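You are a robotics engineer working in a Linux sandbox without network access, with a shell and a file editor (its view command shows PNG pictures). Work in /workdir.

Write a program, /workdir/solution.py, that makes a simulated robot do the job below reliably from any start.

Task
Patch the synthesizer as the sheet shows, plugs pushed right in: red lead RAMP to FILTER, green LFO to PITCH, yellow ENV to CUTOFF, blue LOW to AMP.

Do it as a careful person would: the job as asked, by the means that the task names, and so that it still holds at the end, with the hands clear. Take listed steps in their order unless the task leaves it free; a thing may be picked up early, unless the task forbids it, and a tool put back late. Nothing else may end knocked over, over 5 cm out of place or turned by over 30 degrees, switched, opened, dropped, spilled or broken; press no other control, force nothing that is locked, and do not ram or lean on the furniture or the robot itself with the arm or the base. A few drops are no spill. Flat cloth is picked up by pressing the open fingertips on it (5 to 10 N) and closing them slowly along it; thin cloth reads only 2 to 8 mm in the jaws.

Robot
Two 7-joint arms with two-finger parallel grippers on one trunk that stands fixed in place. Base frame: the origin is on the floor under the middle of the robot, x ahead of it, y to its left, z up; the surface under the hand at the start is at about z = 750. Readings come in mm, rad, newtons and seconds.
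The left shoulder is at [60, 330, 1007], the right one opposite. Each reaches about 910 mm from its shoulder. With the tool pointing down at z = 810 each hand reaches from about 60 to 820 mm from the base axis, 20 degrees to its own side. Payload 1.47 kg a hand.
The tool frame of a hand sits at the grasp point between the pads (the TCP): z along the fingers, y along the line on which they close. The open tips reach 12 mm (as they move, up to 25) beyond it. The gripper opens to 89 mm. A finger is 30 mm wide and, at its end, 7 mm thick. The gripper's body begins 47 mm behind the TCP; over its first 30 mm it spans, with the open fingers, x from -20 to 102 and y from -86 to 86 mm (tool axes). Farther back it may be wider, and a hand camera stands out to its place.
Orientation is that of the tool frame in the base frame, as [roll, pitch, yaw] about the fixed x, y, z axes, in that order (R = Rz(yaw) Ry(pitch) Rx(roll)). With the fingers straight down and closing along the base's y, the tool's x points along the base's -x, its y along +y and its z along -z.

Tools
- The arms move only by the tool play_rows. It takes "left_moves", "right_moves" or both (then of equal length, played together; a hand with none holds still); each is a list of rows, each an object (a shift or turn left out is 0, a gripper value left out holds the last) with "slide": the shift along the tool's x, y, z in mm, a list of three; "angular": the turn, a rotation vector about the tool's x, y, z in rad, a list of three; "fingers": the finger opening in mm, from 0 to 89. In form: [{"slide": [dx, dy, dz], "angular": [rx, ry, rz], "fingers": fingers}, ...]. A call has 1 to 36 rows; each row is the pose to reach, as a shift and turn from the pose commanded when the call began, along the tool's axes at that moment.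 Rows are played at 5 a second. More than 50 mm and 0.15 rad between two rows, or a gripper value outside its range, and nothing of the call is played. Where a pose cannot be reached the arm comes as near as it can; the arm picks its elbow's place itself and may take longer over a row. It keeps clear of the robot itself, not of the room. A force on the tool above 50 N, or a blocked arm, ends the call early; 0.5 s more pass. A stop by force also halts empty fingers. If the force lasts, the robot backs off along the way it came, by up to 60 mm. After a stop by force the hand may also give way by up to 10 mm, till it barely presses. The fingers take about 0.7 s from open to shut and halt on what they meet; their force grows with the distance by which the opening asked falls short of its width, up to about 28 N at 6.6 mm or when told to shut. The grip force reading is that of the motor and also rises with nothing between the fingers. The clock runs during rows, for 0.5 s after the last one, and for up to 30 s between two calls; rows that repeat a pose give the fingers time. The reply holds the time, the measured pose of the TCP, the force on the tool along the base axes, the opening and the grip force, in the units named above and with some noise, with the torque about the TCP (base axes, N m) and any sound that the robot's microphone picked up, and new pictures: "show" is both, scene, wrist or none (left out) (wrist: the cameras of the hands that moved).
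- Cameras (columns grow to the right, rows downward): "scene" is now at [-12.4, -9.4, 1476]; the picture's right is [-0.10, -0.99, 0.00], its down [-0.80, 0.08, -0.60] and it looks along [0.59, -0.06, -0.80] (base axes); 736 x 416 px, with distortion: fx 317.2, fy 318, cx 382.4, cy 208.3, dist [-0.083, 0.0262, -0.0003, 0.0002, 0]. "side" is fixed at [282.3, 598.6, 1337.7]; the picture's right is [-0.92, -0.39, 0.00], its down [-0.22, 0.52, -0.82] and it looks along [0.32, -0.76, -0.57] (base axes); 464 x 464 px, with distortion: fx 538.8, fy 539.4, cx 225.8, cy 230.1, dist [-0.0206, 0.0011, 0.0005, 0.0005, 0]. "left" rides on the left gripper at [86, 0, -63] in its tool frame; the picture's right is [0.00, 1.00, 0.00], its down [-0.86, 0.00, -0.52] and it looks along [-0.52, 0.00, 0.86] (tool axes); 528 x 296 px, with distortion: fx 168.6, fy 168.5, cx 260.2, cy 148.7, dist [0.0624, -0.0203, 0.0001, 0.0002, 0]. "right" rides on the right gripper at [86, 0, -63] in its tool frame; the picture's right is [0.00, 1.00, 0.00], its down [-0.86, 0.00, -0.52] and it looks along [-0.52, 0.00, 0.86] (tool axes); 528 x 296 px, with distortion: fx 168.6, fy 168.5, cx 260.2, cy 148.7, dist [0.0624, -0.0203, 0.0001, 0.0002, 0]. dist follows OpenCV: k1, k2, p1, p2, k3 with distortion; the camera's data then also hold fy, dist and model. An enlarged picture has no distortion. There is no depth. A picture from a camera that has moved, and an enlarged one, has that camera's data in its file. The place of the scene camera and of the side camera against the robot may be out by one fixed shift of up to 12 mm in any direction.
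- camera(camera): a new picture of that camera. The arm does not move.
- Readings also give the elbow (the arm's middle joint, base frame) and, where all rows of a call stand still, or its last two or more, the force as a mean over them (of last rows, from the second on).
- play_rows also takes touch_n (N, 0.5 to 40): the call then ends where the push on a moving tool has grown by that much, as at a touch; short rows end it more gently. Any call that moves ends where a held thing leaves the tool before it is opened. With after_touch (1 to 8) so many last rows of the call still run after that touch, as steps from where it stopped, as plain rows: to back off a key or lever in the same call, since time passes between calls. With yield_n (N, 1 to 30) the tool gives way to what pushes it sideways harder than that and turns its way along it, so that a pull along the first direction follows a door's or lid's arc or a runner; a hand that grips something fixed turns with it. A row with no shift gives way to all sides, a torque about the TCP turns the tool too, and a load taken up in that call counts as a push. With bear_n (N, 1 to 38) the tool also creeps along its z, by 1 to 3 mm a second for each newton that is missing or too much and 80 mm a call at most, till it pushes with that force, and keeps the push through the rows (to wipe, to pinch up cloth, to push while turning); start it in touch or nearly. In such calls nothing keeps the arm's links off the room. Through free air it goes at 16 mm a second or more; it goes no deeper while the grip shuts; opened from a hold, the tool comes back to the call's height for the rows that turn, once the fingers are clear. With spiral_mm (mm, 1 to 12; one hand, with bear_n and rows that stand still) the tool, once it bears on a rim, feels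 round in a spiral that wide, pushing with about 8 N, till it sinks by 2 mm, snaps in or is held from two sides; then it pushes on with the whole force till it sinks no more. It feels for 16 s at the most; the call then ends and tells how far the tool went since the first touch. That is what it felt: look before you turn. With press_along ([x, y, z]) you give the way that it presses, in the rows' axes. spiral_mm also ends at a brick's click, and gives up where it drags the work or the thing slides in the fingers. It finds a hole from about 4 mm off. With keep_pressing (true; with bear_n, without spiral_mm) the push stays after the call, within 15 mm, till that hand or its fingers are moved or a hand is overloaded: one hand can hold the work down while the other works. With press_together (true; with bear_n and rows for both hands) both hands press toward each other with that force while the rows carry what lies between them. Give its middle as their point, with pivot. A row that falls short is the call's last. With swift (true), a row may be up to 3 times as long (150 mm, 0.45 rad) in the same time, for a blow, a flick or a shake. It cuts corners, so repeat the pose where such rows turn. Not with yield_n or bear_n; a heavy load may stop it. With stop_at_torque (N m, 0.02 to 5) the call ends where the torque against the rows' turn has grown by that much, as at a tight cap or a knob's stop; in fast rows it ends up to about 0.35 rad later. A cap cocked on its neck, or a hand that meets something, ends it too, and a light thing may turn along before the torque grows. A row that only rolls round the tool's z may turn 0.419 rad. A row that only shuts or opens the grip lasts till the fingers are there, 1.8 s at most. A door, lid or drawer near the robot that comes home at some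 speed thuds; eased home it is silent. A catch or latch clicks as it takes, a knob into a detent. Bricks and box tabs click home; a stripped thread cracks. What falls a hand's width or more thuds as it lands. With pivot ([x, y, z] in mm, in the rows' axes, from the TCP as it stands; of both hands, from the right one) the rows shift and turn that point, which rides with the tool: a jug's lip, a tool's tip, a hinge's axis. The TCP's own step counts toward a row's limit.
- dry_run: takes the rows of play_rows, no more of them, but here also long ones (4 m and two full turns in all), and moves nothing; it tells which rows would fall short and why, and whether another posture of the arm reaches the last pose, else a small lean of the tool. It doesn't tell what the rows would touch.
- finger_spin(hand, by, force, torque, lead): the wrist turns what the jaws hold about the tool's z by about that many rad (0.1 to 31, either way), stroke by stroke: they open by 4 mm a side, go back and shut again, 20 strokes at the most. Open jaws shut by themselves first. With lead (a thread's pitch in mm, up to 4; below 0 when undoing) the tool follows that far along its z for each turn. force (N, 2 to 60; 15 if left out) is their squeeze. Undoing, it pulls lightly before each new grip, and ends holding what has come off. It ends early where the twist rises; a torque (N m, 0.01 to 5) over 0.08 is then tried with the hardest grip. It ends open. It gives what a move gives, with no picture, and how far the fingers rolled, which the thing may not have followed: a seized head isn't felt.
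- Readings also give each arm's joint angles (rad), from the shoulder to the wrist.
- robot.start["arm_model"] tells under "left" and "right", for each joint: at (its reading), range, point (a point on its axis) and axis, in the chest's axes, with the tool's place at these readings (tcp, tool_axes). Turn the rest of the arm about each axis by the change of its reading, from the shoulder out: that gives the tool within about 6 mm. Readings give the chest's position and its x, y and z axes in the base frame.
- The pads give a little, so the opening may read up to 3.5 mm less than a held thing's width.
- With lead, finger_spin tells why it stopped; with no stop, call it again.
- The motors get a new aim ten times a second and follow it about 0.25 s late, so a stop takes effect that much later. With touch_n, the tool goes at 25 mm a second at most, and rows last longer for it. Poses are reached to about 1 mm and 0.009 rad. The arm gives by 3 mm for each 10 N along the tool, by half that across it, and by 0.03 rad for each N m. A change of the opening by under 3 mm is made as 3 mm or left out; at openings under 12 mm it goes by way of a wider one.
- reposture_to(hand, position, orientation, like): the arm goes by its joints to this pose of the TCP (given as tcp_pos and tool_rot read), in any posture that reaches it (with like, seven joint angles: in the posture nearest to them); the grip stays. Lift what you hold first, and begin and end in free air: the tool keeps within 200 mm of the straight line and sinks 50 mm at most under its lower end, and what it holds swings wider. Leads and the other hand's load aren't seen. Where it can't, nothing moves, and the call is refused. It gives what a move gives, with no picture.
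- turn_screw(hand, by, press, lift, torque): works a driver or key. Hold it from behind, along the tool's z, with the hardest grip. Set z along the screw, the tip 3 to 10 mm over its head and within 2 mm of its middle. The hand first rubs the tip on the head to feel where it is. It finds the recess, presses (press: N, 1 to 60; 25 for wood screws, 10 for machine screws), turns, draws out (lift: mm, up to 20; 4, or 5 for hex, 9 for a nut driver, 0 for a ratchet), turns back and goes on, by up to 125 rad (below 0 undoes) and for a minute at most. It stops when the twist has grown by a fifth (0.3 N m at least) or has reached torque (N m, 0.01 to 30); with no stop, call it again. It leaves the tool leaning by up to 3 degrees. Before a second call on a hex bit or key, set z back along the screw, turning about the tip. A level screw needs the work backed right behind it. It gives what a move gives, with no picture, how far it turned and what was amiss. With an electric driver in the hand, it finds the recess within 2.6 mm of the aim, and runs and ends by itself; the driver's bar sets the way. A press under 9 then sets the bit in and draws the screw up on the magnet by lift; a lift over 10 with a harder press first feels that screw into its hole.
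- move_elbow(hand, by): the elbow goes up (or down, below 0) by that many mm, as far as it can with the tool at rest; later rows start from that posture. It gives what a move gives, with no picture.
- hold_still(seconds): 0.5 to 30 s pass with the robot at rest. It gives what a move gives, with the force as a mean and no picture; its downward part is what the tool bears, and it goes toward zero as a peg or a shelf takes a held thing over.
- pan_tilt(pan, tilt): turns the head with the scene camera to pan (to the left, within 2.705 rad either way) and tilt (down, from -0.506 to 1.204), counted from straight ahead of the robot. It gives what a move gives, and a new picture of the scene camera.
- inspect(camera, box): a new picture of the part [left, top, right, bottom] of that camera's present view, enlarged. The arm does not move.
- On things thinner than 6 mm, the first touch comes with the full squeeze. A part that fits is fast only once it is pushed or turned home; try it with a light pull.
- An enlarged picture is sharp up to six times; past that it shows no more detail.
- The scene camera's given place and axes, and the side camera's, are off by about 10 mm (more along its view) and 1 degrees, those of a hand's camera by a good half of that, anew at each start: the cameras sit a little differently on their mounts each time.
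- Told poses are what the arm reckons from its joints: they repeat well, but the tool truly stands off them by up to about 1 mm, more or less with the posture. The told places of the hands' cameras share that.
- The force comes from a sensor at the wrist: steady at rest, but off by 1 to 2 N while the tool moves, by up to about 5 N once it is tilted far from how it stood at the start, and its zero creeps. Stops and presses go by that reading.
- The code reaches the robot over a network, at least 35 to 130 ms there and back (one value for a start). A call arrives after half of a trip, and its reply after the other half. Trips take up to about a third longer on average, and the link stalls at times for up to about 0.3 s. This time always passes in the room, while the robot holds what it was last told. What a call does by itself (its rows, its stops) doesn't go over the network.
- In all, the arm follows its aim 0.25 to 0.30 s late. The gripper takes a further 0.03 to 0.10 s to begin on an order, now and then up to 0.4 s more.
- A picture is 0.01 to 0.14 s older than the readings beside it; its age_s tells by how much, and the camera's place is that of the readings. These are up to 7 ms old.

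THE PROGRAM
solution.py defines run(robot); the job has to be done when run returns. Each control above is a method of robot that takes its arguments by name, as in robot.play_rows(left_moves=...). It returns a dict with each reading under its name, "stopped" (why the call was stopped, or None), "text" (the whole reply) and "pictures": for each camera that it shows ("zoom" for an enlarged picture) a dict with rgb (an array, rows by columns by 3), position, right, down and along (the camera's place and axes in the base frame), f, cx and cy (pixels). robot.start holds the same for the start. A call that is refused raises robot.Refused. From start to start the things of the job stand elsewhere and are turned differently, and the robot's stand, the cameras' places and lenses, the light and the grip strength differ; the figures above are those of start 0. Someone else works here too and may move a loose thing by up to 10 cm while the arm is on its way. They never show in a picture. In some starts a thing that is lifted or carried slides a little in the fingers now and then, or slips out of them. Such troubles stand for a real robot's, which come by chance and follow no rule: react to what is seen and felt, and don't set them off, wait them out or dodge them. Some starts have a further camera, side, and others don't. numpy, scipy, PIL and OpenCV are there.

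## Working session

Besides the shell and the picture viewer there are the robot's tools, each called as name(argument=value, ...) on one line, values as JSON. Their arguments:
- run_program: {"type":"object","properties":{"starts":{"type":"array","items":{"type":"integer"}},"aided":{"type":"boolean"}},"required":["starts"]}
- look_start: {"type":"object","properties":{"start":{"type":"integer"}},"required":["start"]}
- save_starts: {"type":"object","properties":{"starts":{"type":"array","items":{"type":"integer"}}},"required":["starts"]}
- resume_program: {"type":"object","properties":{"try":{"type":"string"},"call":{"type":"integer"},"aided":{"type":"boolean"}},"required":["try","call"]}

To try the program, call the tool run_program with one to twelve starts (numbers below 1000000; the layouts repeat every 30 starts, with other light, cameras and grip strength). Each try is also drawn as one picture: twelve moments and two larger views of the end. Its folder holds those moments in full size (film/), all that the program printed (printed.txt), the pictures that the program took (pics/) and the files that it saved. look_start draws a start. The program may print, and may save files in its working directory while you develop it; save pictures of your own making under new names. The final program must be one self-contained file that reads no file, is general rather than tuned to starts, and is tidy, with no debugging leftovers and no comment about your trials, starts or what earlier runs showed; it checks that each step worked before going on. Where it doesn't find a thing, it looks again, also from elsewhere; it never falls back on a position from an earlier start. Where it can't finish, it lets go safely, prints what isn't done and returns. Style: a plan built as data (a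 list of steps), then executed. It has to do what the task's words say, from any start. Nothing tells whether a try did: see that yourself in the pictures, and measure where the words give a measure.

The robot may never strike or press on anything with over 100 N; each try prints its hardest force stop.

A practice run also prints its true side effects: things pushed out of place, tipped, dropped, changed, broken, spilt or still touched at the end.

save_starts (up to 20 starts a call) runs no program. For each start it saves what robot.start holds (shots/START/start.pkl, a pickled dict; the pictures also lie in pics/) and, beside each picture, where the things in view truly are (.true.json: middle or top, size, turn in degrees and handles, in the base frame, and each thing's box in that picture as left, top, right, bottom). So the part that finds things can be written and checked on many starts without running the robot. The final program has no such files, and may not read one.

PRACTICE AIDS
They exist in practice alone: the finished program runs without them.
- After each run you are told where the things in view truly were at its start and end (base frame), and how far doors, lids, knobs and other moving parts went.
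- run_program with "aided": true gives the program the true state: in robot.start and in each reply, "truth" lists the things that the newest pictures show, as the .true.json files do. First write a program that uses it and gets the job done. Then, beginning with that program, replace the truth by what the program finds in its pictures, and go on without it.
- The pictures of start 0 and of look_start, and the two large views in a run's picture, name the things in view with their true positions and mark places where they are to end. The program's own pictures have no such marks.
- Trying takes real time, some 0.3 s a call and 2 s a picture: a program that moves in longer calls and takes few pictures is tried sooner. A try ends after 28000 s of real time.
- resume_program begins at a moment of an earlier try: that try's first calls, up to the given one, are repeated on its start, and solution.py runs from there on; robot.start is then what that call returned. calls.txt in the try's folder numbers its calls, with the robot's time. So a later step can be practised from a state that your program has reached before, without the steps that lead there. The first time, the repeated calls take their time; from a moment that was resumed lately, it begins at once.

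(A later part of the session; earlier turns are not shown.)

```bash
cd /workdir; ls; ls runs | tail -15; wc -l src/*; cat tmp/o.sh; cat dev/mk.sh
```

```text
__pycache__
dev
pics
runs
shots
solution.py
src
start0
tmp
025_start7
025_start8
026_start8
027_start33
027_start34
027_start35
027_start36
027_start38
027_start40
027_start49
027_start51
027_start52
027_start54
027_start55
027_start56
  170 src/a_head.py
  263 src/b_arm.py
   89 src/c_view.py
  163 src/d_panel.py
  155 src/e_plugs.py
  143 src/f_bench.py
  767 src/g_job.py
   42 src/t_survey.py
    7 src/y_force.py
   83 src/z_dev.py
 1882 total
#!/bin/bash
# short log of a run
for r in "$@"; do echo "#### $r"; grep -v "  cal \|survey\|  raised 4.0  \|inserted\|calibrated" /workdir/runs/${r/_/_start}/out.txt | python3 -c "
import sys,re
o='';last=''
nums=lambda s:','.join(str(round(float(x))) for x in re.findall(r'-?\d+\.?\d*',s))
for l in sys.stdin:
    m=re.match(r'\[(\d+) (\d+)\] +(.*)',l)
    if not m: continue
    n,t,s=m.groups()
    if s.startswith('=='): o+='\n'+n+' '+s.split()[2]
    elif s.startswith('grasp'): g=re.match(r'grasp (.)\w+ lean (\S+) \((.*?)\) cost (\S+) (RELOC)? *\[ *(\S+) +(\S+)',s); last=f' {g[1]} L{g[2]}'+('' if g[3]=='0.0, 28, 6.0' else ' '+g[3])+f' {g[5] or \"\"}({float(g[6]):.0f},{float(g[7]):.0f})'
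    elif s.startswith('shut'): o+=last
    elif s.startswith('laid'): o+=' lay('+','.join(nums(s).split(',')[:2])+')'
    elif s.startswith('carried'): o+=' az'+s.split()[2]
    elif s.startswith('jack'): o+=' J?' if 'None' in s else ''
    elif s.startswith('hold'): o+=' t'+(re.findall(r'tilt (\d+)',s) or ['X'])[0]+(' CORD' if 'CORD' in s else '')
    elif s.startswith('hole'): o+=' h('+nums(s)+')'+('' if 'True' in s else 'NO')
    elif s.startswith('swivel'): o+=' sw'+s[7:] if int(s.split()[1])>8 or float(s.split()[2])<0.62 else ''
    elif s.startswith('*') and 'push_home' in s and 'touch_n' in s: o+=' ok' if 'snap ' in s and 'passed' not in s else f' [{n}: '+re.search(r', ([\d.]+)\] F',s)[1]+(' snap 50N]' if 'snap ' in s else ' NO]')
    elif s.startswith('put down'): o+=' put('+nums(s)+')'
    elif s.startswith('REFUSED'): o+=' R'
    elif s.startswith('raised'): o+=' CAUGHT' if 'CAUGHT' in s else ''
    elif s.startswith('case lifted'): o+=' lifted'
    elif s.startswith('!!'): o+=' | '+n+' '+s.split(': ',1)[-1][:45]
    else: o+=' | '+n+' '+s[:130]
print(o.strip())"; done
#!/bin/bash
cd /workdir; cat src/a_head.py src/b_arm.py src/c_view.py src/d_panel.py src/e_plugs.py src/f_bench.py src/g_job.py "$@" > solution.py; python3 -m py_compile solution.py; wc -l solution.py
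```

```bash
cd /workdir; cat src/a_head.py src/b_arm.py src/c_view.py
```

```text
"""Patch the synthesizer: each plug is taken across its barrel, turned upright and pushed into its jack.

Lengths are in mm, angles in rad, forces in N. The panel frame has its origin in the LFO jack,
x away from the player, y to the player's left and z up.
"""
from collections import Counter, namedtuple
from functools import lru_cache
from itertools import cycle, product

import cv2
import numpy as np
from scipy.ndimage import map_coordinates
from scipy.optimize import least_squares
from scipy.spatial import cKDTree
from scipy.spatial.transform import Rotation as Rot

PATCH = [("red", "RAMP", "FILTER"), ("green", "LFO", "PITCH"), ("yellow", "ENV", "CUTOFF"), ("blue", "LOW", "AMP")]

# The synthesizer and its leads.
ROWS = [("RAMP", "PULSE", "LFO", "ENV", "LOW"), ("PITCH", "FILTER", "GATE", "CUTOFF", "AMP")]
JACKS = {name: np.array([-47.0 * i, 90.0 - 45.0 * j, 0.0]) for i, row in enumerate(ROWS) for j, name in enumerate(row)}
TABLE_Z, CASE_HEIGHT = 750.0, 56.0
CASE_FRONT, CASE_BACK, CASE_SIDE, CHEEK_Y = -84.0, 86.0, 129.0, 124.0
PIN, BARREL, BOOT, RADIUS, CORD = 30.0, 29.5, 13.5, 7.0, 380.0

SIDES = {"left": 1, "right": -1}
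GENTLE = 4.0  # the force that counts as a touch
UP = np.array([0.0, 0.0, 1.0])
DEG = np.pi / 180

Box = namedtuple("Box", "centre axes half")
Plug = namedtuple("Plug", "shoulder tail")  # where the pin meets the barrel, and the unit vector toward the cord


class Trouble(Exception):
    """A step did not go as planned; it may be tried again after a fresh look."""


class Refusal(Trouble):
    """The robot did not take a call, and nothing moved."""


# ---------------------------------------------------------------- geometry

def unit(v):
    return v / np.maximum(np.linalg.norm(v, axis=-1, keepdims=True), 1e-9)


def dist(a, b):
    return np.linalg.norm(np.asarray(a) - b, axis=-1)


def wrap(angle):
    return (angle + np.pi) % (2 * np.pi) - np.pi


def heading(azimuth, slope=0.0):
    return np.array([np.cos(azimuth) * np.cos(slope), np.sin(azimuth) * np.cos(slope), np.sin(slope)])


def azimuth_of(v):
    return np.arctan2(v[1], v[0])


def turn(vector):
    return Rot.from_rotvec(vector).as_matrix()


def turn_between(a, b):
    """The rotation vector that takes the axes a to the axes b."""
    return Rot.from_matrix(b @ a.T).as_rotvec()


def tool_axes(azimuth, tilt):
    """Fingers swung from straight down toward the azimuth by tilt, with the camera ahead of or above them."""
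    x, z = heading(azimuth, tilt), heading(azimuth, tilt - np.pi / 2)
    return np.stack([x, np.cross(z, x), z], 1)


def box_between(low, high, origin=np.zeros(3), axes=np.eye(3)):
    low, high = np.array(low, float), np.array(high, float)
    return Box(origin + axes @ (low + high) / 2, axes, (high - low) / 2)


def rod(a, b, radius):
    along = unit(b - a)
    across = unit(np.cross(along, UP if abs(along[2]) < 0.9 else [0.0, 1.0, 0.0]))
    return Box((a + b) / 2, np.stack([along, across, np.cross(along, across)], 1),
               np.array([dist(a, b) / 2, radius, radius]))


def gaps(points, boxes):
    """For each point a lower bound of its distance to the boxes; below zero inside of one."""
    points = np.asarray(points, np.float32)
    flat = points.reshape(-1, 3).T
    gap = np.full(flat.shape[1], 1e3, np.float32)
    for centre, axes, half in boxes:
        local = np.abs(axes.T.astype(np.float32) @ flat - (centre @ axes).astype(np.float32)[:, None])
        gap = np.minimum(gap, (local - half.astype(np.float32)[:, None]).max(0))
    return gap.reshape(points.shape[:-1])


def skin(near, far, step):
    """Points on the solid between two rectangles, each given as (x0, x1, y0, y1, z)."""
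    near, far = np.array(near, float), np.array(far, float)
    size = np.maximum(near[[1, 3]] - near[[0, 2]], far[[1, 3]] - far[[0, 2]])
    counts = np.ceil(np.append(size, np.abs(far - near).max()) / step).astype(int) + 1
    grid = np.array(list(product(*(np.linspace(0, 1, n) for n in counts))))
    u, v, w = grid[((grid == 0) | (grid == 1)).any(1)].T
    x0, x1, y0, y1, z = near[:, None] + (far - near)[:, None] * w
    return np.stack([x0 + (x1 - x0) * u, y0 + (y1 - y0) * v, z], 1)


PAD_HALF, PAD_END = 16.0, 24.5
PALM = np.vstack([skin((-22, 22, -51, 51, -47), (-38, 38, -51, 51, -160), 17),
                  skin((-57, -33, -17, 17, -80), (-57, -33, -17, 17, -121), 14),
                  skin((85, 95, -14, 14, -64), (70, 108, -14, 14, -86), 14),
                  skin((70, 108, -14, 14, -86), (30, 75, -14, 14, -122), 14)])


@lru_cache(maxsize=None)
def hull(opening):
    """Points on the hand, in the tool frame, for openings of up to 40."""
    y = opening / 2
    finger = np.vstack([skin((-PAD_HALF, PAD_HALF, y, y + 7, PAD_END), (-PAD_HALF, PAD_HALF, y, y + 12, 17), 8),
                        skin((-PAD_HALF, PAD_HALF, y, y + 12, 17), (-PAD_HALF, PAD_HALF, y, y + 14, -22), 13),
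                        skin((-12, 12, y, y + 14, -22), (-12, 12, y + 30, y + 52, -42), 12),
                        skin((-12, 12, y + 30, y + 52, -42), (-12, 12, y + 30, y + 52, -54), 12)])
    return np.vstack([finger, finger * [1, -1, 1], PALM])


def placed(points, pos, rot):
    """Points of the tool frame in the base frame, for one pose or many."""
    return np.asarray(pos)[..., None, :] + points @ np.swapaxes(rot, -1, -2)


def plug_in_hand(lean, depth, start):
    """A plug between the pads, in the tool frame.

    Its tail is turned by lean from the camera's side toward the wrist. The pads begin at start
    behind its shoulder and reach past its axis by depth.
    """
    tail = np.array([np.cos(lean), 0.0, -np.sin(lean)])
    past = np.sign(np.cos(lean)) * np.array([np.sin(lean), 0.0, np.cos(lean)])
    corners = np.array([[-PAD_HALF, 0.0, PAD_END], [PAD_HALF, 0.0, PAD_END]])
    return Plug(((corners @ tail).min() - start) * tail + ((corners @ past).max() - depth) * past, tail)


def middle(plug):
    return plug.shoulder + plug.tail * BARREL / 2


def spine(plug, lengths):
    """Points on a plug's axis, at these distances behind its shoulder."""
    return plug.shoulder + np.outer(lengths, plug.tail)


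def underside(plug):
    """The height of a lying plug's lowest point."""
    return (spine(plug, (-PIN, 0, BARREL))[:, 2] - (3.0, RADIUS, RADIUS)).min()


def pose_for(held, plug, across):
    """The tool pose that puts a plug held as `held` onto `plug`, with the tool's y toward `across`."""
    def frame(tail, y):
        y = unit(y - tail * (y @ tail))
        return np.stack([tail, y, np.cross(tail, y)], 1)
    rot = frame(plug.tail, across) @ frame(held.tail, np.array([0.0, 1.0, 0.0])).T
    return plug.shoulder - rot @ held.shoulder, rot


# ---------------------------------------------------------------- arms

class Arm:
    """Kinematics of one arm, for many postures at once."""

    SEEDS = np.array([[-1.3, -0.4, -1.0, 0.9, -2.9, 0.4, -2.9], [1.3, 1.0, 1.0, 2.5, 2.9, 1.8, 2.9]])
    STRAIGHT_ELBOW, LINK_RADIUS = 2.72, np.repeat([65.0, 62.0, 46.0], 5)

    def __init__(self, start, side):
        model = start["arm_model"][side]
        axes, origin = np.array(start["chest axes"]).T, np.array(start["chest position"])
        self.at = np.array(model["at"])
        self.low, self.high = np.array(model["range"]).T
        self.high[3] = min(self.high[3], self.STRAIGHT_ELBOW + 0.1)
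        self.point = np.array(model["point"]) @ axes.T + origin
        self.axis = unit(np.array(model["axis"]) @ axes.T)
        self.tcp = axes @ model["tcp"] + origin
        self.tool = Rot.from_matrix(axes @ np.array(model["tool_axes"]).T).as_matrix()
        self.random = np.random.default_rng(0)

    def forward(self, q):
        """The tool's position and axes, and each joint's point and axis."""
        q = np.atleast_2d(q) - self.at
        rot, shift = np.tile(np.eye(3), (len(q), 1, 1)), np.zeros((len(q), 3))
        points, axes = np.empty((len(q), 7, 3)), np.empty((len(q), 7, 3))
        for i, (point, axis) in enumerate(zip(self.point, self.axis)):
            points[:, i], axes[:, i] = rot @ point + shift, rot @ axis
            k, a = np.cross(np.eye(3), axis), q[:, i, None, None]
            rot = rot @ (np.eye(3) + np.sin(a) * k + (1 - np.cos(a)) * (k @ k))
            shift = points[:, i] - rot @ point
        return rot @ self.tcp + shift, rot @ self.tool, points, axes

    def links(self, points):
        """Centres of the balls, of LINK_RADIUS, that cover the arm."""
        chain, t = points[:, [1, 3, 4, 6], None], np.linspace(0, 1, 5)[:, None]
        return (chain[:, :-1] * (1 - t) + chain[:, 1:] * t).reshape(len(points), -1, 3)

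    def solve(self, pos, rot, seeds, rounds):
        """Damped least squares from each seed, shunning the joint limits; also tells which ones arrived."""
        q, low, high = np.array(seeds, float), self.low + 0.12, self.high - 0.12
        for k in range(rounds + 1):
            p, r, points, axes = self.forward(q)
            error = np.hstack([(pos - p) / 300, Rot.from_matrix(rot @ r.transpose(0, 2, 1)).as_rotvec()])
            if k == rounds:
                return q, np.abs(error).max(1) < 3e-3
            jac = np.concatenate([np.cross(axes, p[:, None] - points) / 300, axes], 2)
            push = 0.3 * (np.maximum(low + 0.35 - q, 0) - np.maximum(q - high + 0.35, 0)) * (k < rounds - 4)
            rest = error - np.einsum("nij,ni->nj", jac, push)
            gram = jac.transpose(0, 2, 1) @ jac + 1e-4 * np.eye(6)
            step = push + (jac @ np.linalg.solve(gram, rest[..., None]))[..., 0]
            q = np.clip(q + step / np.maximum(1, np.abs(step).max(1, keepdims=True) / 0.4), low, high)

    def strain(self, q):
        """A cost for joints near their limits, a swung-out elbow and a wrist bent the wrong way."""
        room = np.minimum(q - self.low, self.high - q)
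        return (4 * np.maximum(0.4 - room, 0).sum(-1) + 0.5 * np.abs(q[..., 2]) ** 2
                + 4 * np.maximum(0.35 - q[..., 5], 0))

    def postures(self, chains, now, tries):
        """Postures along chains of poses, from `now` and random seeds: the chain's index and its postures."""
        pos = np.array([[p for p, _ in chain] for chain in chains])
        rot = np.array([[r for _, r in chain] for chain in chains])
        index = np.repeat(np.arange(len(chains)), tries + 1)
        q = self.random.uniform(*self.SEEDS, (len(index), 7))
        q[::tries + 1] = now
        q, ok = self.solve(pos[index, -1], rot[index, -1], q, 28)
        index, path = index[ok], q[ok, None]
        for k in range(pos.shape[1] - 2, -1, -1):
            if not len(index):
                return index, np.empty((0, pos.shape[1], 7))
            q, ok = self.solve(pos[index, k], rot[index, k], path[:, 0], 12)
            ok &= np.abs(q - path[:, 0]).max(1) < 0.5 + dist(pos[index, k], pos[index, k + 1]) / 250
            index, path = index[ok], np.concatenate([q[:, None], path], 1)[ok]
        return index, path


class Hand:
    """One hand of the robot: its readings and its moves. `held` is the plug in it, in the tool frame."""

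    COARSE = hull(40)[::3]

    def __init__(self, link, side):
        self.link, self.side, self.sign = link, side, SIDES[side]
        self.arm = Arm(link.robot.start, side)
        self.camera = Camera(link, side, link.robot.start["pictures"][side], self)
        self.held, self.width = None, 0.0

    def read(self, name):
        return np.array(self.link.now[f"{self.side}_{name}"], float)

    @property
    def pose(self):
        return self.read("tcp_pos"), Rot.from_euler("xyz", self.read("tool_rot")).as_matrix()

    @property
    def joints(self):
        return self.read("joint angles")

    @property
    def plug(self):
        pos, rot = self.pose
        return Plug(pos + rot @ self.held.shoulder, rot @ self.held.tail)

    def take(self, plug):
        """Note that this plug is held; the pads keep it in the plane between them."""
        pos, rot = self.pose
        tail = unit(plug.tail @ rot * [1, 0, 1])
        self.held = Plug((middle(plug) - pos) @ rot * [1, 0, 1] - tail * BARREL / 2, tail)
        self.width = self.read("opening")

    def boxes(self):
        """The room that this arm takes up."""
        pos, rot, points, _ = self.arm.forward(self.joints)
        chain = points[0, [1, 3, 4, 6]]
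        return [rod(a, b, 55.0) for a, b in zip(chain, chain[1:])] + [
            box_between((-45, -65, -160), (105, 65, 25), pos[0], rot[0])]

    def command(self, name, **arguments):
        """Make a call that moves this hand; tell whether it was stopped."""
        reply = self.link.call(name, **arguments)
        if self.held is not None and self.read("opening") < 0.5 * self.width:
            self.held = None
            raise Trouble(f"the lead slipped out of the {self.side} hand")
        return bool(reply["stopped"])

    def play(self, rows, **options):
        return self.command("play_rows", **{f"{self.side}_moves": rows}, **options)

    def slide(self, goal, axes=None, step=30.0, touch=None):
        """Go straight to a pose, or only till a touch of that many N; tell whether something stopped the hand."""
        pos, rot = self.pose
        shift, swing = (goal - pos) @ rot, np.zeros(3) if axes is None else turn_between(rot, axes) @ rot
        count = int(max(min(np.linalg.norm(shift) / step, 34), np.linalg.norm(swing) / 0.1)) + 1
        rows = [{"slide": (shift * k / count).tolist(), "angular": (swing * k / count).tolist()}
                for k in range(1, count + 1)]
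        return self.play(rows + rows[-1:], **({"touch_n": touch} if touch else {}))

    def shift(self, by, **options):
        return self.slide(self.pose[0] + by, **options)

    def feel_to(self, goal, axes=None, touch=GENTLE):
        """Go straight to a pose through what should be free air."""
        if self.slide(goal, axes, step=12.0, touch=touch):
            raise Trouble(f"the {self.side} hand met something on its way")
        if dist(self.pose[0], goal) > 6:
            raise Trouble(f"the {self.side} hand fell short of its goal")

    def press(self, force, spiral):
        """Press straight down, feeling round for a hole; tell whether one was found."""
        return self.play([{}] * 4, bear_n=force, spiral_mm=spiral, press_along=(-UP @ self.pose[1]).tolist())

    def grip(self, opening):
        if opening:
            self.held = None
        self.play([{"fingers": opening}] * 4)
        return float(self.read("opening"))

    def swing(self, q):
        """Go by the joints to a posture."""
        pos, rot, _, _ = self.arm.forward(q)
        stopped = self.command("reposture_to", hand=self.side, position=pos[0].tolist(), like=q.tolist(),
                               orientation=Rot.from_matrix(rot[0]).as_euler("xyz").tolist())
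        if stopped or dist(self.pose[0], pos[0]) > 15:
            raise Trouble(f"the {self.side} arm was stopped on its way")

    def room(self, q, boxes, points=None):
        """How far arm and hand stay from the boxes, for postures in an array of any shape."""
        pos, rot, joints, _ = self.arm.forward(q.reshape(-1, 7))
        gap = (gaps(self.arm.links(joints), boxes) - self.arm.LINK_RADIUS).min(1)
        if points is not None:
            gap = np.minimum(gap, gaps(placed(points, pos, rot), boxes).min(1))
        return gap.reshape(q.shape[:-1])

    def line_cost(self, a, b, boxes, extra):
        """The cost of straight joint moves from postures a to postures b; 100 and more where they hit something.

        extra(positions, axes) adds a cost for poses of the tool on the way.
        """
        a, b = np.broadcast_arrays(np.atleast_2d(a), np.atleast_2d(b))
        t = np.linspace(0, 1, 12)[1:, None]
        q = a[:, None] * (1 - t) + b[:, None] * t
        points = self.COARSE if self.held is None else np.vstack([self.COARSE, spine(self.held, (-PIN, 0))])
        gap, least = self.room(q, boxes, points).min(1), min(self.room(self.joints, boxes, points) - 1, 5)
        cost = 0.5 * np.linalg.norm(b - a, axis=1) + np.maximum(35 - gap, 0) / 10 + 100 * (gap < least)
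        pos, rot, _, _ = self.arm.forward(q.reshape(-1, 7))
        return cost + extra(pos, rot).reshape(q.shape[:2]).max(1)

    def route(self, goals, costs, boxes, extra):
        """The best of the goal postures, and the way there: straight, or by one posture in between."""
        now = self.joints
        near = np.argsort(costs + 0.5 * np.linalg.norm(goals - now, axis=1))[:60]
        total = costs[near] + self.line_cost(now, goals[near], boxes, extra)
        best, way = near[total.argmin()], []
        if total.min() > costs[near[0]] + 0.5 * np.linalg.norm(goals[near[0]] - now) + 1:
            random = self.arm.random
            pick = random.choice(np.append(near[:8], best), 240)
            via = now + (goals[pick] - now) * random.uniform(0.2, 0.8, (240, 1)) + random.normal(0, 0.3, (240, 7))
            via = np.clip(via, self.arm.low + 0.15, self.arm.high - 0.15)
            around = (costs[pick] + self.line_cost(now, via, boxes, extra)
                      + self.line_cost(via, goals[pick], boxes, extra) + 0.3)
            if around.min() < total.min():
                best, way, total = pick[around.argmin()], [via[around.argmin()]], around
        if total.min() >= 100:
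            raise Trouble(f"the {self.side} arm has no free way to its goal")
        return best, way + [goals[best]]

    def reach(self, chains, boxes, tries=10):
        """Postures that follow chains of poses with the arm in the clear: chain index, postures and cost."""
        index, path = self.arm.postures(chains, self.joints, tries) if len(chains) else ([], [])
        if not len(index):
            return np.empty(0, int), np.empty((0, 1, 7)), np.empty(0)
        gap = self.room(path, boxes).min(1)
        cost = self.arm.strain(path).max(1) + np.maximum(30 - gap, 0) / 15
        clear = (gap > 0) & (self.room(path[:, 0], boxes, self.COARSE) > 10)
        return index[clear], path[clear], cost[clear]

    def efforts(self, chains, boxes):
        """The cost of each chain of poses in its best posture; infinite where there is none."""
        index, _, cost = self.reach(chains, boxes)
        best = np.full(len(chains), np.inf)
        np.minimum.at(best, index, cost)
        return best

    def travel(self, chains, costs, boxes, extra):
        """Go to the first pose of the best chain of poses, and give that chain's index."""
        index, path, cost = self.reach(chains, boxes, max(16, 40 // max(len(chains), 1)))
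        if not len(index):
            raise Trouble(f"the {self.side} hand cannot reach its goal")
        cost = cost + np.asarray(costs, float)[index]
        for parts in (1, 2, 3, 3, 3):
            best, way = self.route(path[:, 0], cost, boxes, extra)
            try:
                for q in way:
                    for part in np.linspace(self.joints, q, parts + 1)[1:]:
                        self.swing(part)
            except Refusal:
                cost[np.abs(path[:, 0] - way[-1]).max(1) < 0.3] += parts - 1
            else:
                self.play([{}])
                return index[best]
        raise Trouble(f"the {self.side} arm was refused every way to its goal")


class Link:
    """The robot and its latest readings."""

    def __init__(self, robot):
        self.robot, self.now, self.last = robot, dict(robot.start), {}

    def call(self, name, **arguments):
        try:
            reply = getattr(self.robot, name)(**arguments)
        except self.robot.Refused as refusal:
            raise Refusal(f"{name} was refused: {refusal}") from None
        self.last = reply
        self.now.update(reply)
        return reply

    def heard(self, sound):
        """Whether the microphone picked up this sound during the last call."""
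        return sound in str(self.last.get("heard"))


# ---------------------------------------------------------------- cameras

def camera_frame(picture):
    axes = np.array([picture["right"], picture["down"], picture["along"]], float).T
    return np.array(picture["position"], float), Rot.from_matrix(axes).as_matrix()


class View:
    """An enlarged picture, free of distortion, with the camera that took it."""

    def __init__(self, camera, picture):
        self.camera, self.rgb = camera, np.asarray(picture["rgb"])
        self.told = camera_frame(picture)
        self.f, self.middle = picture["f"], np.array([picture["cx"], picture["cy"]], float)
        self.size = np.array(self.rgb.shape[1::-1])

    def frame(self, fix=None):
        """The camera's place and axes, with the error of its mounting taken out."""
        fix = self.camera.fix if fix is None else fix
        pos, axes = self.told
        return pos + axes @ fix[:3], axes @ turn(fix[3:])

    def project(self, points, fix=None):
        pos, axes = self.frame(fix)
        local = (points - pos) @ axes
        return self.middle + self.f * local[..., :2] / np.maximum(local[..., 2:], 1.0)

    def scale(self, points):
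        """Pixels for each mm at these points."""
        pos, axes = self.frame()
        return self.f / np.maximum((points - pos) @ axes[:, 2], 1.0)

    def on_level(self, pixels, z):
        """Where the rays through these pixels meet the height z."""
        pos, axes = self.frame()
        flat = (np.asarray(pixels, float) - self.middle) / self.f
        rays = np.concatenate([flat, np.ones_like(flat[..., :1])], -1) @ axes.T
        return pos + rays * ((z - pos[2]) / np.minimum(rays[..., 2:], -1e-3))

    def shows(self, pixels, margin=0):
        return ((pixels >= margin) & (pixels <= self.size - 1 - margin)).all(-1)

    def sample(self, image, points):
        """The image's values at a grid of points; zero outside of it."""
        return cv2.remap(image, self.project(points).astype(np.float32), None, cv2.INTER_LINEAR)


class Camera:
    """The scene camera or a hand's camera; `fix` is the error of its mounting, as a shift and a turn."""

    def __init__(self, link, name, picture, hand=None):
        self.link, self.name, self.hand, self.lens = link, name, hand, picture
        self.fix = np.zeros(6)
        self.doubt = np.array([10.0, 10.0, 30.0, DEG, DEG, DEG]) * (0.6 if hand else 1.0)
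        pos, axes = camera_frame(picture)
        tcp, rot = hand.pose if hand else (np.zeros(3), np.eye(3))
        self.mount = rot.T @ (pos - tcp), rot.T @ axes

    def look(self, points=None):
        """A picture enlarged onto these points, or of all that the camera sees."""
        size = np.array(self.lens["rgb"].shape[1::-1], float)
        low, high = np.zeros(2), size
        if points is not None:
            tcp, rot = self.hand.pose if self.hand else (np.zeros(3), np.eye(3))
            local = (points - tcp - rot @ self.mount[0]) @ rot @ self.mount[1]
            flat = np.clip(local[:, :2] / np.maximum(local[:, 2:], 1.0), -1.6, 1.6)
            k1, k2 = self.lens.get("dist", (0, 0))[:2]
            r2 = (flat ** 2).sum(1, keepdims=True)
            pixels = flat * (1 + k1 * r2 + k2 * r2 ** 2) * self.lens["f"] + [self.lens["cx"], self.lens["cy"]]
            span = size * np.clip((np.ptp(pixels, axis=0) / size).max(), 1 / 6, 1)
            low = np.clip((pixels.min(0) + pixels.max(0) - span) / 2, 0, size - span)
            high = low + span
        box = [int(round(v)) for v in (*low, *high)]
        return View(self, self.link.call("inspect", camera=self.name, box=box)["pictures"]["zoom"])

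    def aim(self, target, distance, rot):
        """The tool pose with these axes from which a hand's camera looks straight at the target."""
        return target - rot @ (self.mount[0] + distance * self.mount[1][:, 2]), rot

    def above(self, target, height):
        """Tool poses from which a hand's camera looks straight down at the target."""
        axes = [tool_axes(azimuth * DEG, tilt * DEG) for azimuth, tilt in product(range(-90, 91, 45), (15, 8))]
        return [(target + height * UP - rot @ self.mount[0], rot) for rot in axes]


def around(point, x, y=None, z=0.0):
    return point + np.array(list(product((-x, x), (-(y or x), y or x), (-z, z))))
```

```bash
cd /workdir; cat src/d_panel.py src/e_plugs.py src/f_bench.py
```

```text
# ---------------------------------------------------------------- finding the synthesizer

def panel_grid(x0, x1, y0, y1, step):
    x, y = np.meshgrid(np.arange(x0, x1 + step / 2, step), np.arange(y0, y1 + step / 2, step), indexing="ij")
    return np.stack([x, y, np.zeros_like(x)], -1)


def blurred(image, sigma):
    return cv2.GaussianBlur(image, (0, 0), max(float(sigma), 0.3))


def peak(scores):
    """The highest score and its place, to a fraction of a cell; None for the place if it lies on the border."""
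    i, j = np.unravel_index(scores.argmax(), scores.shape)
    if not (0 < i < scores.shape[0] - 1 and 0 < j < scores.shape[1] - 1):
        return scores[i, j], None
    lines = scores[i - 1:i + 2, j], scores[i, j - 1:j + 2]
    return scores[i, j], np.array([i, j]) + [(a - c) / min(2 * (a - 2 * b + c), -1e-9) for a, b, c in lines]


class Panel:
    """Where the synthesizer stands: pose is (x, y, yaw) and z the height of its panel.

    Until the cameras are calibrated the panel may look too large or small; a pose then has a scale as well.
    """

    STEP, FACE, TOLERANCE = 0.5, (-80.0, 26.0, -118.0, 118.0), 2.5
    GRID = panel_grid(*FACE, STEP)

    def __init__(self):
        self.pose, self.z, self.calibrated = None, TABLE_Z + CASE_HEIGHT, False
        x, y = self.GRID[..., 0], self.GRID[..., 1]
        face = np.zeros(x.shape, np.float32)
        for jack in JACKS.values():
            ring = np.hypot(x - jack[0], y - jack[1])
            face[(ring > 3.8) & (ring < 9.2)] = 0.6
            face[(abs(x + 20) < 6.5) & (abs(y - jack[1]) < 21)] = 0.8
            face[(abs(x + 67) < 4) & (abs(y - jack[1]) < 17)] = 0.4
        self.face = blurred(face, 1.5)
        self.marks = [self.mark(jack, 11.5, 11.5) for jack in JACKS.values()]
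        self.ring = self.mark(JACKS["LFO"], 10, 10)[1]

    def mark(self, point, *half):
        """A point of the panel, and the pattern around it."""
        (i, j), (di, dj) = ((point[:2] - self.FACE[::2]) / self.STEP).astype(int), (int(h / self.STEP) for h in half)
        return point, self.face[i - di:i + di + 1, j - dj:j + dj + 1]

    @property
    def yaw(self):
        return self.pose[2]

    @property
    def table(self):
        return self.z - CASE_HEIGHT

    def to_base(self, points, pose=None):
        x, y, yaw, scale = (*(self.pose if pose is None else pose), 1.0)[:4]
        return scale * np.asarray(points, float) @ turn(UP * yaw).T + [x, y, self.z]

    def to_panel(self, points):
        return (points - self.to_base(np.zeros(3))) @ turn(UP * self.yaw)

    def box(self, low, high):
        return box_between(low, high, self.to_base(np.zeros(3)), turn(UP * self.yaw))

    def outline(self, margin, pose=None):
        return self.to_base(around(np.array([-25.0, 0.0, 0.0]), 65 + margin, 130 + margin), pose)

    def shades(self, view, place, blur):
        """The view's brightness, smoothed over blur mm; strong colours count as dark."""
        return blurred(np.sqrt(view.rgb.min(2).astype(np.float32) + 4), blur * view.scale(place))

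    def search(self, view, guess, reach, swing):
        """The pose, within reach and swing of the guess, at which the view looks most like the panel, or None."""
        step, (x0, x1, y0, y1) = 2.0, self.FACE
        image = self.shades(view, self.to_base(np.zeros(3), guess), 1.2)
        pattern = blurred(self.face, 2.4)[::4, ::4]
        pattern = pattern - blurred(pattern, 5)
        grid, best = panel_grid(x0 - reach, x1 + reach, y0 - reach, y1 + reach, step), (0.0, None)
        yaws = guess[2] + np.linspace(-swing, swing, 2 * int(swing / (2.5 * DEG)) + 1)
        for rest in product(yaws) if self.calibrated else product(yaws, (0.86, 0.93, 1.0, 1.07, 1.15)):
            pose = (*guess[:2], *rest)
            flat = view.sample(image, self.to_base(grid, pose))
            flat = flat - blurred(flat, 5)
            flat = flat / (np.sqrt(blurred(flat ** 2, 8)) + 0.3)
            score, cell = peak(cv2.matchTemplate(flat, pattern, cv2.TM_CCORR) / np.abs(pattern).sum())
            if cell is not None and score > best[0]:
                best = score, np.array([*self.to_base([*(cell * step - reach), 0], pose)[:2], *rest])
        return best[1]

    def match(self, view, pose, marks, slack, least=0.68):
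        """Those of the marks that the view shows near their places for this pose, and their pixels."""
        image = self.shades(view, self.to_base(np.zeros(3), pose), 0.4)
        points, pixels = [], []
        for mark, pattern in marks:
            x, y = (np.array(pattern.shape) - 1) / 2 * self.STEP
            if not view.shows(view.project(self.to_base(around(mark, x, y), pose))).all():
                continue
            grid = self.to_base(panel_grid(-x - slack, x + slack, -y - slack, y + slack, self.STEP) + mark, pose)
            score, cell = peak(cv2.matchTemplate(view.sample(image, grid), pattern, cv2.TM_CCOEFF_NORMED))
            if cell is not None and score > least:
                points.append(mark)
                pixels.append(view.project(self.to_base(mark + [*(cell * self.STEP - slack), 0], pose)))
        return np.array(points), np.array(pixels)

    def sight(self, view, guess, reach):
        """The panel in one view: its pose, the marks seen and their pixels; None if it is not there."""
        pose = self.search(view, guess, reach, 10 * DEG)
        for slack in (7.0, 3.0):
            if pose is None:
                return None
            points, pixels = self.match(view, pose, self.marks, slack)
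            if len(points) < 4:
                return None
            seen = view.on_level(pixels, self.z)
            pose = least_squares(lambda p: (self.to_base(points, p) - seen)[:, :2].ravel(), pose,
                                 loss="cauchy", x_scale="jac").x
        good = dist(self.to_base(points, pose), seen) < 4
        if good.sum() < 4 or np.ptp(points[good, 1]) < 40:
            return None
        return pose[:3], points[good], pixels[good]

    def see_jack(self, view, jack):
        """Where a near view shows a jack; None if there is none about where it should be."""
        _, pixels = self.match(view, self.pose, [(JACKS[jack], self.ring)], 6.0, 0.62)
        return view.on_level(pixels[0], self.z) if len(pixels) else None

    def calibrate(self, sightings):
        """Fit the cameras' mountings and the panel's place to several views; give the misfit left."""
        cameras = list(dict.fromkeys(view.camera for view, _, _ in sightings))
        doubt = np.concatenate([camera.doubt for camera in cameras])

        def misfit(x):
            fixes = dict(zip(cameras, (x[4:] * doubt).reshape(-1, 6)))
            errors = []
            for view, points, pixels in sightings:
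                places = self.to_base(points, x[:3]) + UP * x[3]
                errors.append((view.project(places, fixes[view.camera]) - pixels) / view.scale(places)[:, None])
            return np.concatenate(errors).ravel()

        start = np.concatenate([self.pose[:3], [0.0], np.concatenate([camera.fix for camera in cameras]) / doubt])
        x = least_squares(lambda x: np.concatenate([misfit(x) / 0.6, x[3:4] / 1.5, x[4:]]), start,
                          loss="soft_l1", f_scale=2.0, x_scale="jac").x
        error = float(np.percentile(np.abs(misfit(x)), 95))
        if error <= self.TOLERANCE:
            self.pose, self.z, self.calibrated = x[:3], self.z + x[3], True
            for camera, fix in zip(cameras, (x[4:] * doubt).reshape(-1, 6)):
                camera.fix = fix
        return error

    def learn(self, sightings):
        """Take the panel's real look, lettering included, from the calibrated views."""
        faces = []
        for view, _, _ in sightings:
            grid = self.to_base(self.GRID)
            face = view.sample(self.shades(view, grid[0, 0], 0.4), grid)
            shown = view.shows(view.project(grid))
            faces.append(np.where(shown, (face - face[shown].mean()) / face[shown].std(), np.nan))
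        self.face = np.nan_to_num(np.nanmedian(faces, 0)).astype(np.float32)
        self.marks = [self.mark(jack, 11.5, 11.5) for jack in JACKS.values()]
        self.marks += [self.mark(jack - (20, 0, 0), 9, 18) for jack in JACKS.values()]


# ---------------------------------------------------------------- finding plugs

# Hue and its tolerance, in degrees, and the saturation that marks the core of each lead's colour.
COLOURS = {"red": (-5, 15, 0.36), "green": (135, 45, 0.24), "yellow": (48, 13, 0.48), "blue": (220, 25, 0.3)}


def colour_mask(view, colour, scale):
    """Pixels of a colour: its saturated cores, grown over gloss and shade to where the chroma falls off."""
    hue, tolerance, core = COLOURS[colour]
    image = blurred(view.rgb.astype(np.float32), 0.7)
    grey = np.median(image[::4, ::4].reshape(-1, 3), 0) + 5
    h, s, v = cv2.split(cv2.cvtColor(image * np.clip(grey.mean() / grey, 0.85, 1.2), cv2.COLOR_RGB2HSV))
    chroma = s * v * (np.abs((h - hue + 180) % 360 - 180) < tolerance)

    def widest(values, mm):
        size = 2 * max(int(round(mm * scale)), 2) + 1
        return cv2.dilate(values, cv2.getStructuringElement(cv2.MORPH_ELLIPSE, (size, size)))

    near_core = widest((chroma > core * (v + 12)).astype(np.uint8), 6.0)
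    return near_core & (chroma > 0.4 * widest(chroma, 2.5)) & (chroma > 0.3 * core * v + 6)


class Silhouette:
    """What a view shows of one colour, as the signed distance to its edge in pixels; below zero inside."""

    def __init__(self, view, colour, near):
        self.view, mask = view, colour_mask(view, colour, view.scale(near))
        _, labels, stats, _ = cv2.connectedComponentsWithStats(1 - mask, connectivity=4)
        mask[(stats[:, cv2.CC_STAT_AREA] < 70 * view.scale(near) ** 2)[labels]] = 1
        inside, outside = (cv2.distanceTransform(m, cv2.DIST_L2, cv2.DIST_MASK_PRECISE) for m in (mask, 1 - mask))
        self.edge = blurred(np.minimum(outside - inside + mask - 0.5, 500), 0.8)

    def depth(self, points):
        """How far, in mm, the points appear outside of the colour."""
        pixels = self.view.project(points)
        edge = map_coordinates(self.edge, [pixels[..., 1], pixels[..., 0]], order=1, mode="nearest")
        return np.where(self.view.shows(pixels), edge / self.view.scale(points), 10.0)

    def cores(self):
        """The pixels that lie deepest inside of the colour, the deepest first, and their depths in pixels."""
        rows, columns = np.nonzero((self.edge <= cv2.erode(self.edge, np.ones((5, 5)))) & (self.edge < -1.5))
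        order = np.argsort(self.edge[rows, columns])[:400]
        return np.stack([columns, rows], 1)[order], -self.edge[rows, columns][order]

    def spread(self, z):
        """Points of the colour, as if it all lay on the height z."""
        pixels = np.argwhere(self.edge < 0.3)[:, ::-1]
        return self.view.on_level(np.random.default_rng(0).permutation(pixels)[:4000], z)

    def bearings(self, plug):
        """Unit vectors across the plug: sideways as seen from the camera, and toward the cord in the picture."""
        ray = unit(plug.shoulder + plug.tail * BARREL / 2 - self.view.frame()[0])
        side = unit(np.cross(plug.tail, ray))
        return side, np.cross(side, plug.tail) * -np.sign(plug.tail @ ray + 1e-9)

    def misfit(self, plug):
        """How far the plug's outline lies from the colour's edge, point by point."""
        side, back = self.bearings(plug)
        along, radius, angle = OUTLINE.T[:, :, None]
        return self.depth(plug.shoulder + along * plug.tail + radius * (np.cos(angle) * side + np.sin(angle) * back))

    def likeness(self, plug):
        """From 0 to 1: is the colour where the plug's barrel and boot would be, and not beside them?"""
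        side, _ = self.bearings(plug)
        along, across, weight = PROBES.T
        inside = np.clip(0.5 - self.depth(plug.shoulder + along[:, None] * plug.tail + across[:, None] * side), 0, 1)
        return float(inside @ weight)


def plug_outline():
    """Points of a plug's outline, as distance from the shoulder, radius and angle round the axis."""
    flanks = [(a, RADIUS, 0) for a in np.linspace(3, BARREL - 3, 6)]
    boot = [(BARREL + 4, 4.0, 0), (BARREL + 8, 3.3, 0)]
    rims = [(0, RADIUS, -a * DEG) for a in (25, 40, 50, 58)] + [(BARREL, RADIUS, a * DEG) for a in (15, 30)]
    half = np.array(flanks + boot + rims)
    return np.vstack([half, half * [1, 1, -1] + [0, 0, np.pi]])


def plug_probes():
    """Points in and beside a plug, as distance from the shoulder, distance aside and weight."""
    groups = [(0.8, product(np.linspace(2, BARREL - 2, 6), (-4.5, 0, 4.5))),
              (0.2, product(BARREL + np.array([3, 6, 9, 13]), (0,))),
              (-0.5, product(np.linspace(2, BARREL - 2, 6), (-10, 10))),
              (-0.3, product((-8, -12, -16), (-2, 0, 2))),
              (-0.3, product(BARREL + np.array([8, 12]), (-7, 7)))]
    groups = [(weight, list(points)) for weight, points in groups]
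    return np.array([(*point, weight / len(points)) for weight, points in groups for point in points])


OUTLINE, PROBES = plug_outline(), plug_probes()
LIKE_A_PLUG = 0.55


def fit_plug(silhouettes, guess, doubts):
    """The plug that fits the silhouettes best, and the misfit of most of its outline.

    doubts(plug) gives the departures from what is expected, each in units of its uncertainty.
    """
    side = unit(np.cross(guess.tail, UP if abs(guess.tail[2]) < 0.9 else [1.0, 0.0, 0.0]))
    other = np.cross(guess.tail, side)

    def plug_at(x):
        tail = unit(guess.tail + (x[3] * side + x[4] * other) / 25)
        return Plug(guess.shoulder + x[:3] + (guess.tail - tail) * BARREL / 2, tail)

    def errors(x, soft):
        plug = plug_at(x)
        misfit = np.concatenate([s.misfit(plug) for s in silhouettes])
        return np.concatenate([np.sign(misfit) * soft * np.sqrt(np.log1p((misfit / soft) ** 2)) / 0.8, doubts(plug)])

    x = np.zeros(5)
    for soft in (4.0, 0.8):
        x = least_squares(lambda v: errors(v - 100, soft), x + 100, diff_step=5e-4, max_nfev=25, xtol=1e-5).x - 100
    plug = plug_at(x)
    return plug, max(float(np.percentile(np.abs(s.misfit(plug)), 70)) for s in silhouettes)


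def lying_on(z, height, slope):
    return lambda plug: [(underside(plug) - z) / height, plug.tail[2] / slope]


def spot_plugs(silhouette, level):
    """What may be plugs in one view, as (likeness, plug) with the likeliest first.

    They lie on the height level(pixel), which is None where none can.
    """
    view, tried, found = silhouette.view, [], []
    for pixel, depth in zip(*silhouette.cores()):
        z = level(pixel)
        if z is None:
            continue
        place = view.on_level(pixel, z + RADIUS)
        if not 3.8 < depth / view.scale(place) < 16 or any(dist(place, p) < 13 for p in tried):
            continue
        tried.append(place)
        tails = [heading(a * DEG) for a in range(0, 360, 15)]
        guess = max((Plug(place - tail * a, tail) for tail in tails for a in (7, 12, 16, 20, 25)),
                    key=silhouette.likeness)
        plug, _ = fit_plug([silhouette], guess, lying_on(z, 2.0, 0.03))
        found.append((silhouette.likeness(plug), plug))
    plugs = []
    for likeness, plug in sorted(found, key=lambda item: -item[0]):
        if all(dist(middle(plug), middle(other)) > 13 for _, other in plugs):
            plugs.append((likeness, plug))
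    return plugs


def strands(points):
    """The places where points of one colour form a single straight cord, each with the cord's direction."""
    for point in points[:300]:
        near = points[dist(points, point) < 14]
        spread, axes = np.linalg.eigh(np.cov(near.T, bias=True))
        if spread[1] < 2.2 ** 2 and spread[2] > 6.0 ** 2:
            yield near.mean(0), axes[:, 2]


# ---------------------------------------------------------------- the table as a whole

SHEET_HALF, SHEET_LENGTH, SHEET_LEAN = 212.0, 300.0, 27 * DEG
# The squares of the sheet's legend: how far left of its middle and how far up its face they are.
LEGEND = {"red": (177.0, 60.0), "green": (-21.0, 60.0), "yellow": (177.0, 27.0), "blue": (-21.0, 27.0)}
LOOP = 230.0  # how high above the panel a lead's loop may stand
WALL_AWAY, EDGE_AWAY = 540.0, 335.0  # the table reaches at least so far right of the synthesizer and before it


def find_sheet(silhouettes, table):
    """The middle of the sheet's foot and its axes (into it, left, up its face); None if its legend is not seen."""
    view, squares = silhouettes["red"].view, {colour: np.array([0.0, *at]) for colour, at in LEGEND.items()}
    height = table + squares["red"][2] * np.cos(SHEET_LEAN)
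    reds, greens = (view.on_level(silhouettes[colour].cores()[0][:25], height) for colour in ("red", "green"))
    best, sheet = 8.0, None
    for red, green in product(reds, greens):
        yaw = azimuth_of(red - green) - np.pi / 2
        if abs(dist(red, green) - dist(squares["red"], squares["green"])) < 18 and abs(yaw) < 45 * DEG:
            axes = turn(UP * yaw) @ turn([0.0, SHEET_LEAN, 0.0])
            foot = (red + green - axes @ (squares["red"] + squares["green"])) / 2
            score = sum(min(-silhouettes[c].depth((foot + axes @ at)[None])[0], 8.0) for c, at in squares.items())
            if score > best:
                best, sheet = score, (foot, axes)
    return sheet


def covers(view, corners):
    """A test of whether a pixel shows the solid with these corners."""
    outline = cv2.convexHull(view.project(corners).astype(np.float32))
    return lambda pixel: cv2.pointPolygonTest(outline, (float(pixel[0]), float(pixel[1])), False) >= 0


def plug_boxes(plug):
    return [rod(*spine(plug, (0, BARREL)), RADIUS), rod(*spine(plug, (-PIN, BARREL + BOOT)), 4.0)]


class Bench:
    """What stands and lies on the table.

    entered maps the jacks that a plug was brought to, and seated those that it still stands in, to its colour;
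    home holds those that it is right in. Loose plugs and cords are kept by colour.
    wall is the least y, and edge the least x, that the table is known to reach.
    """

    def __init__(self, wall):
        self.panel, self.sheet, self.wall, self.edge = Panel(), None, wall, 0.0
        self.entered, self.seated, self.home, self.loose, self.cords = {}, {}, set(), {}, {}

    def vacate(self, jack):
        self.entered.pop(jack, None)
        self.seated.pop(jack, None)
        self.home.discard(jack)

    def socket(self, jack):
        """A plug as it stands when it is right in."""
        return Plug(self.panel.to_base(JACKS[jack]), UP)

    def boot(self, jack):
        """Where the cord leaves a plug in this jack."""
        return self.socket(jack).shoulder + (BARREL + BOOT) * UP

    def furniture(self):
        """The table, the wall and the robot's mast."""
        return [box_between((-400, -2000, 0), (2000, 2000, self.panel.table)),
                box_between((-2000, -2000, 0), (2000, self.wall, 2500)), box_between((-150, -70, 0), (40, 70, 1600))]

    def case(self):
        cheeks = [self.panel.box((CASE_FRONT, y - 5, -CASE_HEIGHT), (CASE_BACK, y + 5, 2)) for y in (-CHEEK_Y, CHEEK_Y)]
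        return cheeks + [self.panel.box((CASE_FRONT, -CASE_SIDE, -CASE_HEIGHT), (CASE_BACK, CASE_SIDE, 0))]

    def things(self, without=None):
        """The knobs, the sheet and the plugs, but for one."""
        boxes = [self.panel.box((45, -96, 0), (69, 96, 19))]
        if self.sheet is not None:
            boxes.append(box_between((0, -SHEET_HALF, 0), (200, SHEET_HALF, SHEET_LENGTH), *self.sheet))
        for plug in [self.socket(jack) for jack in self.seated] + sum(self.loose.values(), []):
            if without is None or dist(middle(plug), middle(without)) > 5:
                boxes += plug_boxes(plug)
        return boxes

    def obstacles(self):
        if self.panel.pose is None:
            return self.furniture() + [box_between((300, -2000, 0), (2000, 2000, TABLE_Z + 120))]
        return self.furniture() + self.case() + self.things()

    def loops(self):
        """The room in which the cords of the seated plugs may stand up."""
        jacks = np.array([JACKS[jack] for jack in self.seated])
        return [self.panel.box(jacks.min(0) - (60, 60, 0), jacks.max(0) + (60, 60, LOOP))] if self.seated else []

    def floor(self, point):
        """The height of the panel or the table below a point."""
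        on_case = (np.abs(self.panel.to_panel(point)[:2]) < (CASE_BACK, CASE_SIDE)).all()
        return self.panel.z if on_case else self.panel.table

    def crowding(self, points, colour, room):
        """From 0 to 1: how near the other leads come to these points, seen from above."""
        others = [cord for other, cord in self.cords.items() if other != colour]
        return max(1 - min(cord.query(points[:, :2])[0].min() for cord in others) / room, 0.0)

    def spot(self, silhouette):
        """What may be loose plugs in a silhouette, as (likeness, plug) with the likeliest first."""
        panel, view = self.panel, silhouette.view
        taken = [covers(view, around(middle(self.socket(jack)) + 6 * UP, 9, 9, 22)) for jack in self.seated]
        if self.sheet is not None:
            face = np.array([(0, y, z) for y in (-SHEET_HALF, SHEET_HALF) for z in (12, SHEET_LENGTH)])
            taken.append(covers(view, placed(face, *self.sheet)))
        on_panel = covers(view, panel.to_base(around(UP * RADIUS, CASE_BACK, CASE_SIDE)))

        def level(pixel):
            return None if any(test(pixel) for test in taken) else panel.z if on_panel(pixel) else panel.table

        return [(likeness, plug) for likeness, plug in spot_plugs(silhouette, level) if abs(plug.shoulder[1]) < 720]

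    def find_leads(self, view):
        """Note the sheet, the loose plugs and the cords that a view of the whole table shows."""
        table = self.panel.table
        silhouettes = {colour: Silhouette(view, colour, self.panel.to_base(np.zeros(3))) for colour in COLOURS}
        self.sheet = find_sheet(silhouettes, table) or self.sheet
        for colour, silhouette in silhouettes.items():
            ends = 2 - list(self.seated.values()).count(colour)
            spotted = self.spot(silhouette)[:ends] if ends else []
            self.loose[colour] = [plug for likeness, plug in spotted if likeness > LIKE_A_PLUG]
            heights = (3,) if ends == 2 else (3, 30, 60)
            self.cords[colour] = cKDTree(np.vstack([silhouette.spread(table + z)[:, :2] for z in heights]))

    def check_seated(self, view):
        """See in a view of the panel which plugs stand in their jacks, and which of them have come up."""
        silhouettes = {colour: Silhouette(view, colour, self.panel.to_base(np.zeros(3))) for colour in COLOURS}

        def stands(jack, lift):
            plug, colour = self.socket(jack), self.entered[jack]
            side, _ = silhouettes[colour].bearings(plug)
            points = spine(plug, lift + np.linspace(1, BARREL - 2, 10))[:, None] + np.outer((-4, -2, 0, 2, 4), side)
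            shown = silhouettes[colour].depth(points) < 0
            hidden = np.any([silhouettes[other].depth(points) < 1 for other in COLOURS if other != colour], 0)
            return (~shown & ~hidden).sum() <= 0.45 * shown.sum() + 2

        self.seated = {jack: colour for jack, colour in self.entered.items()
                       if any(stands(jack, lift) for lift in (0, 10, 20))}
        self.home = {jack for jack in self.home if stands(jack, 0)}
```

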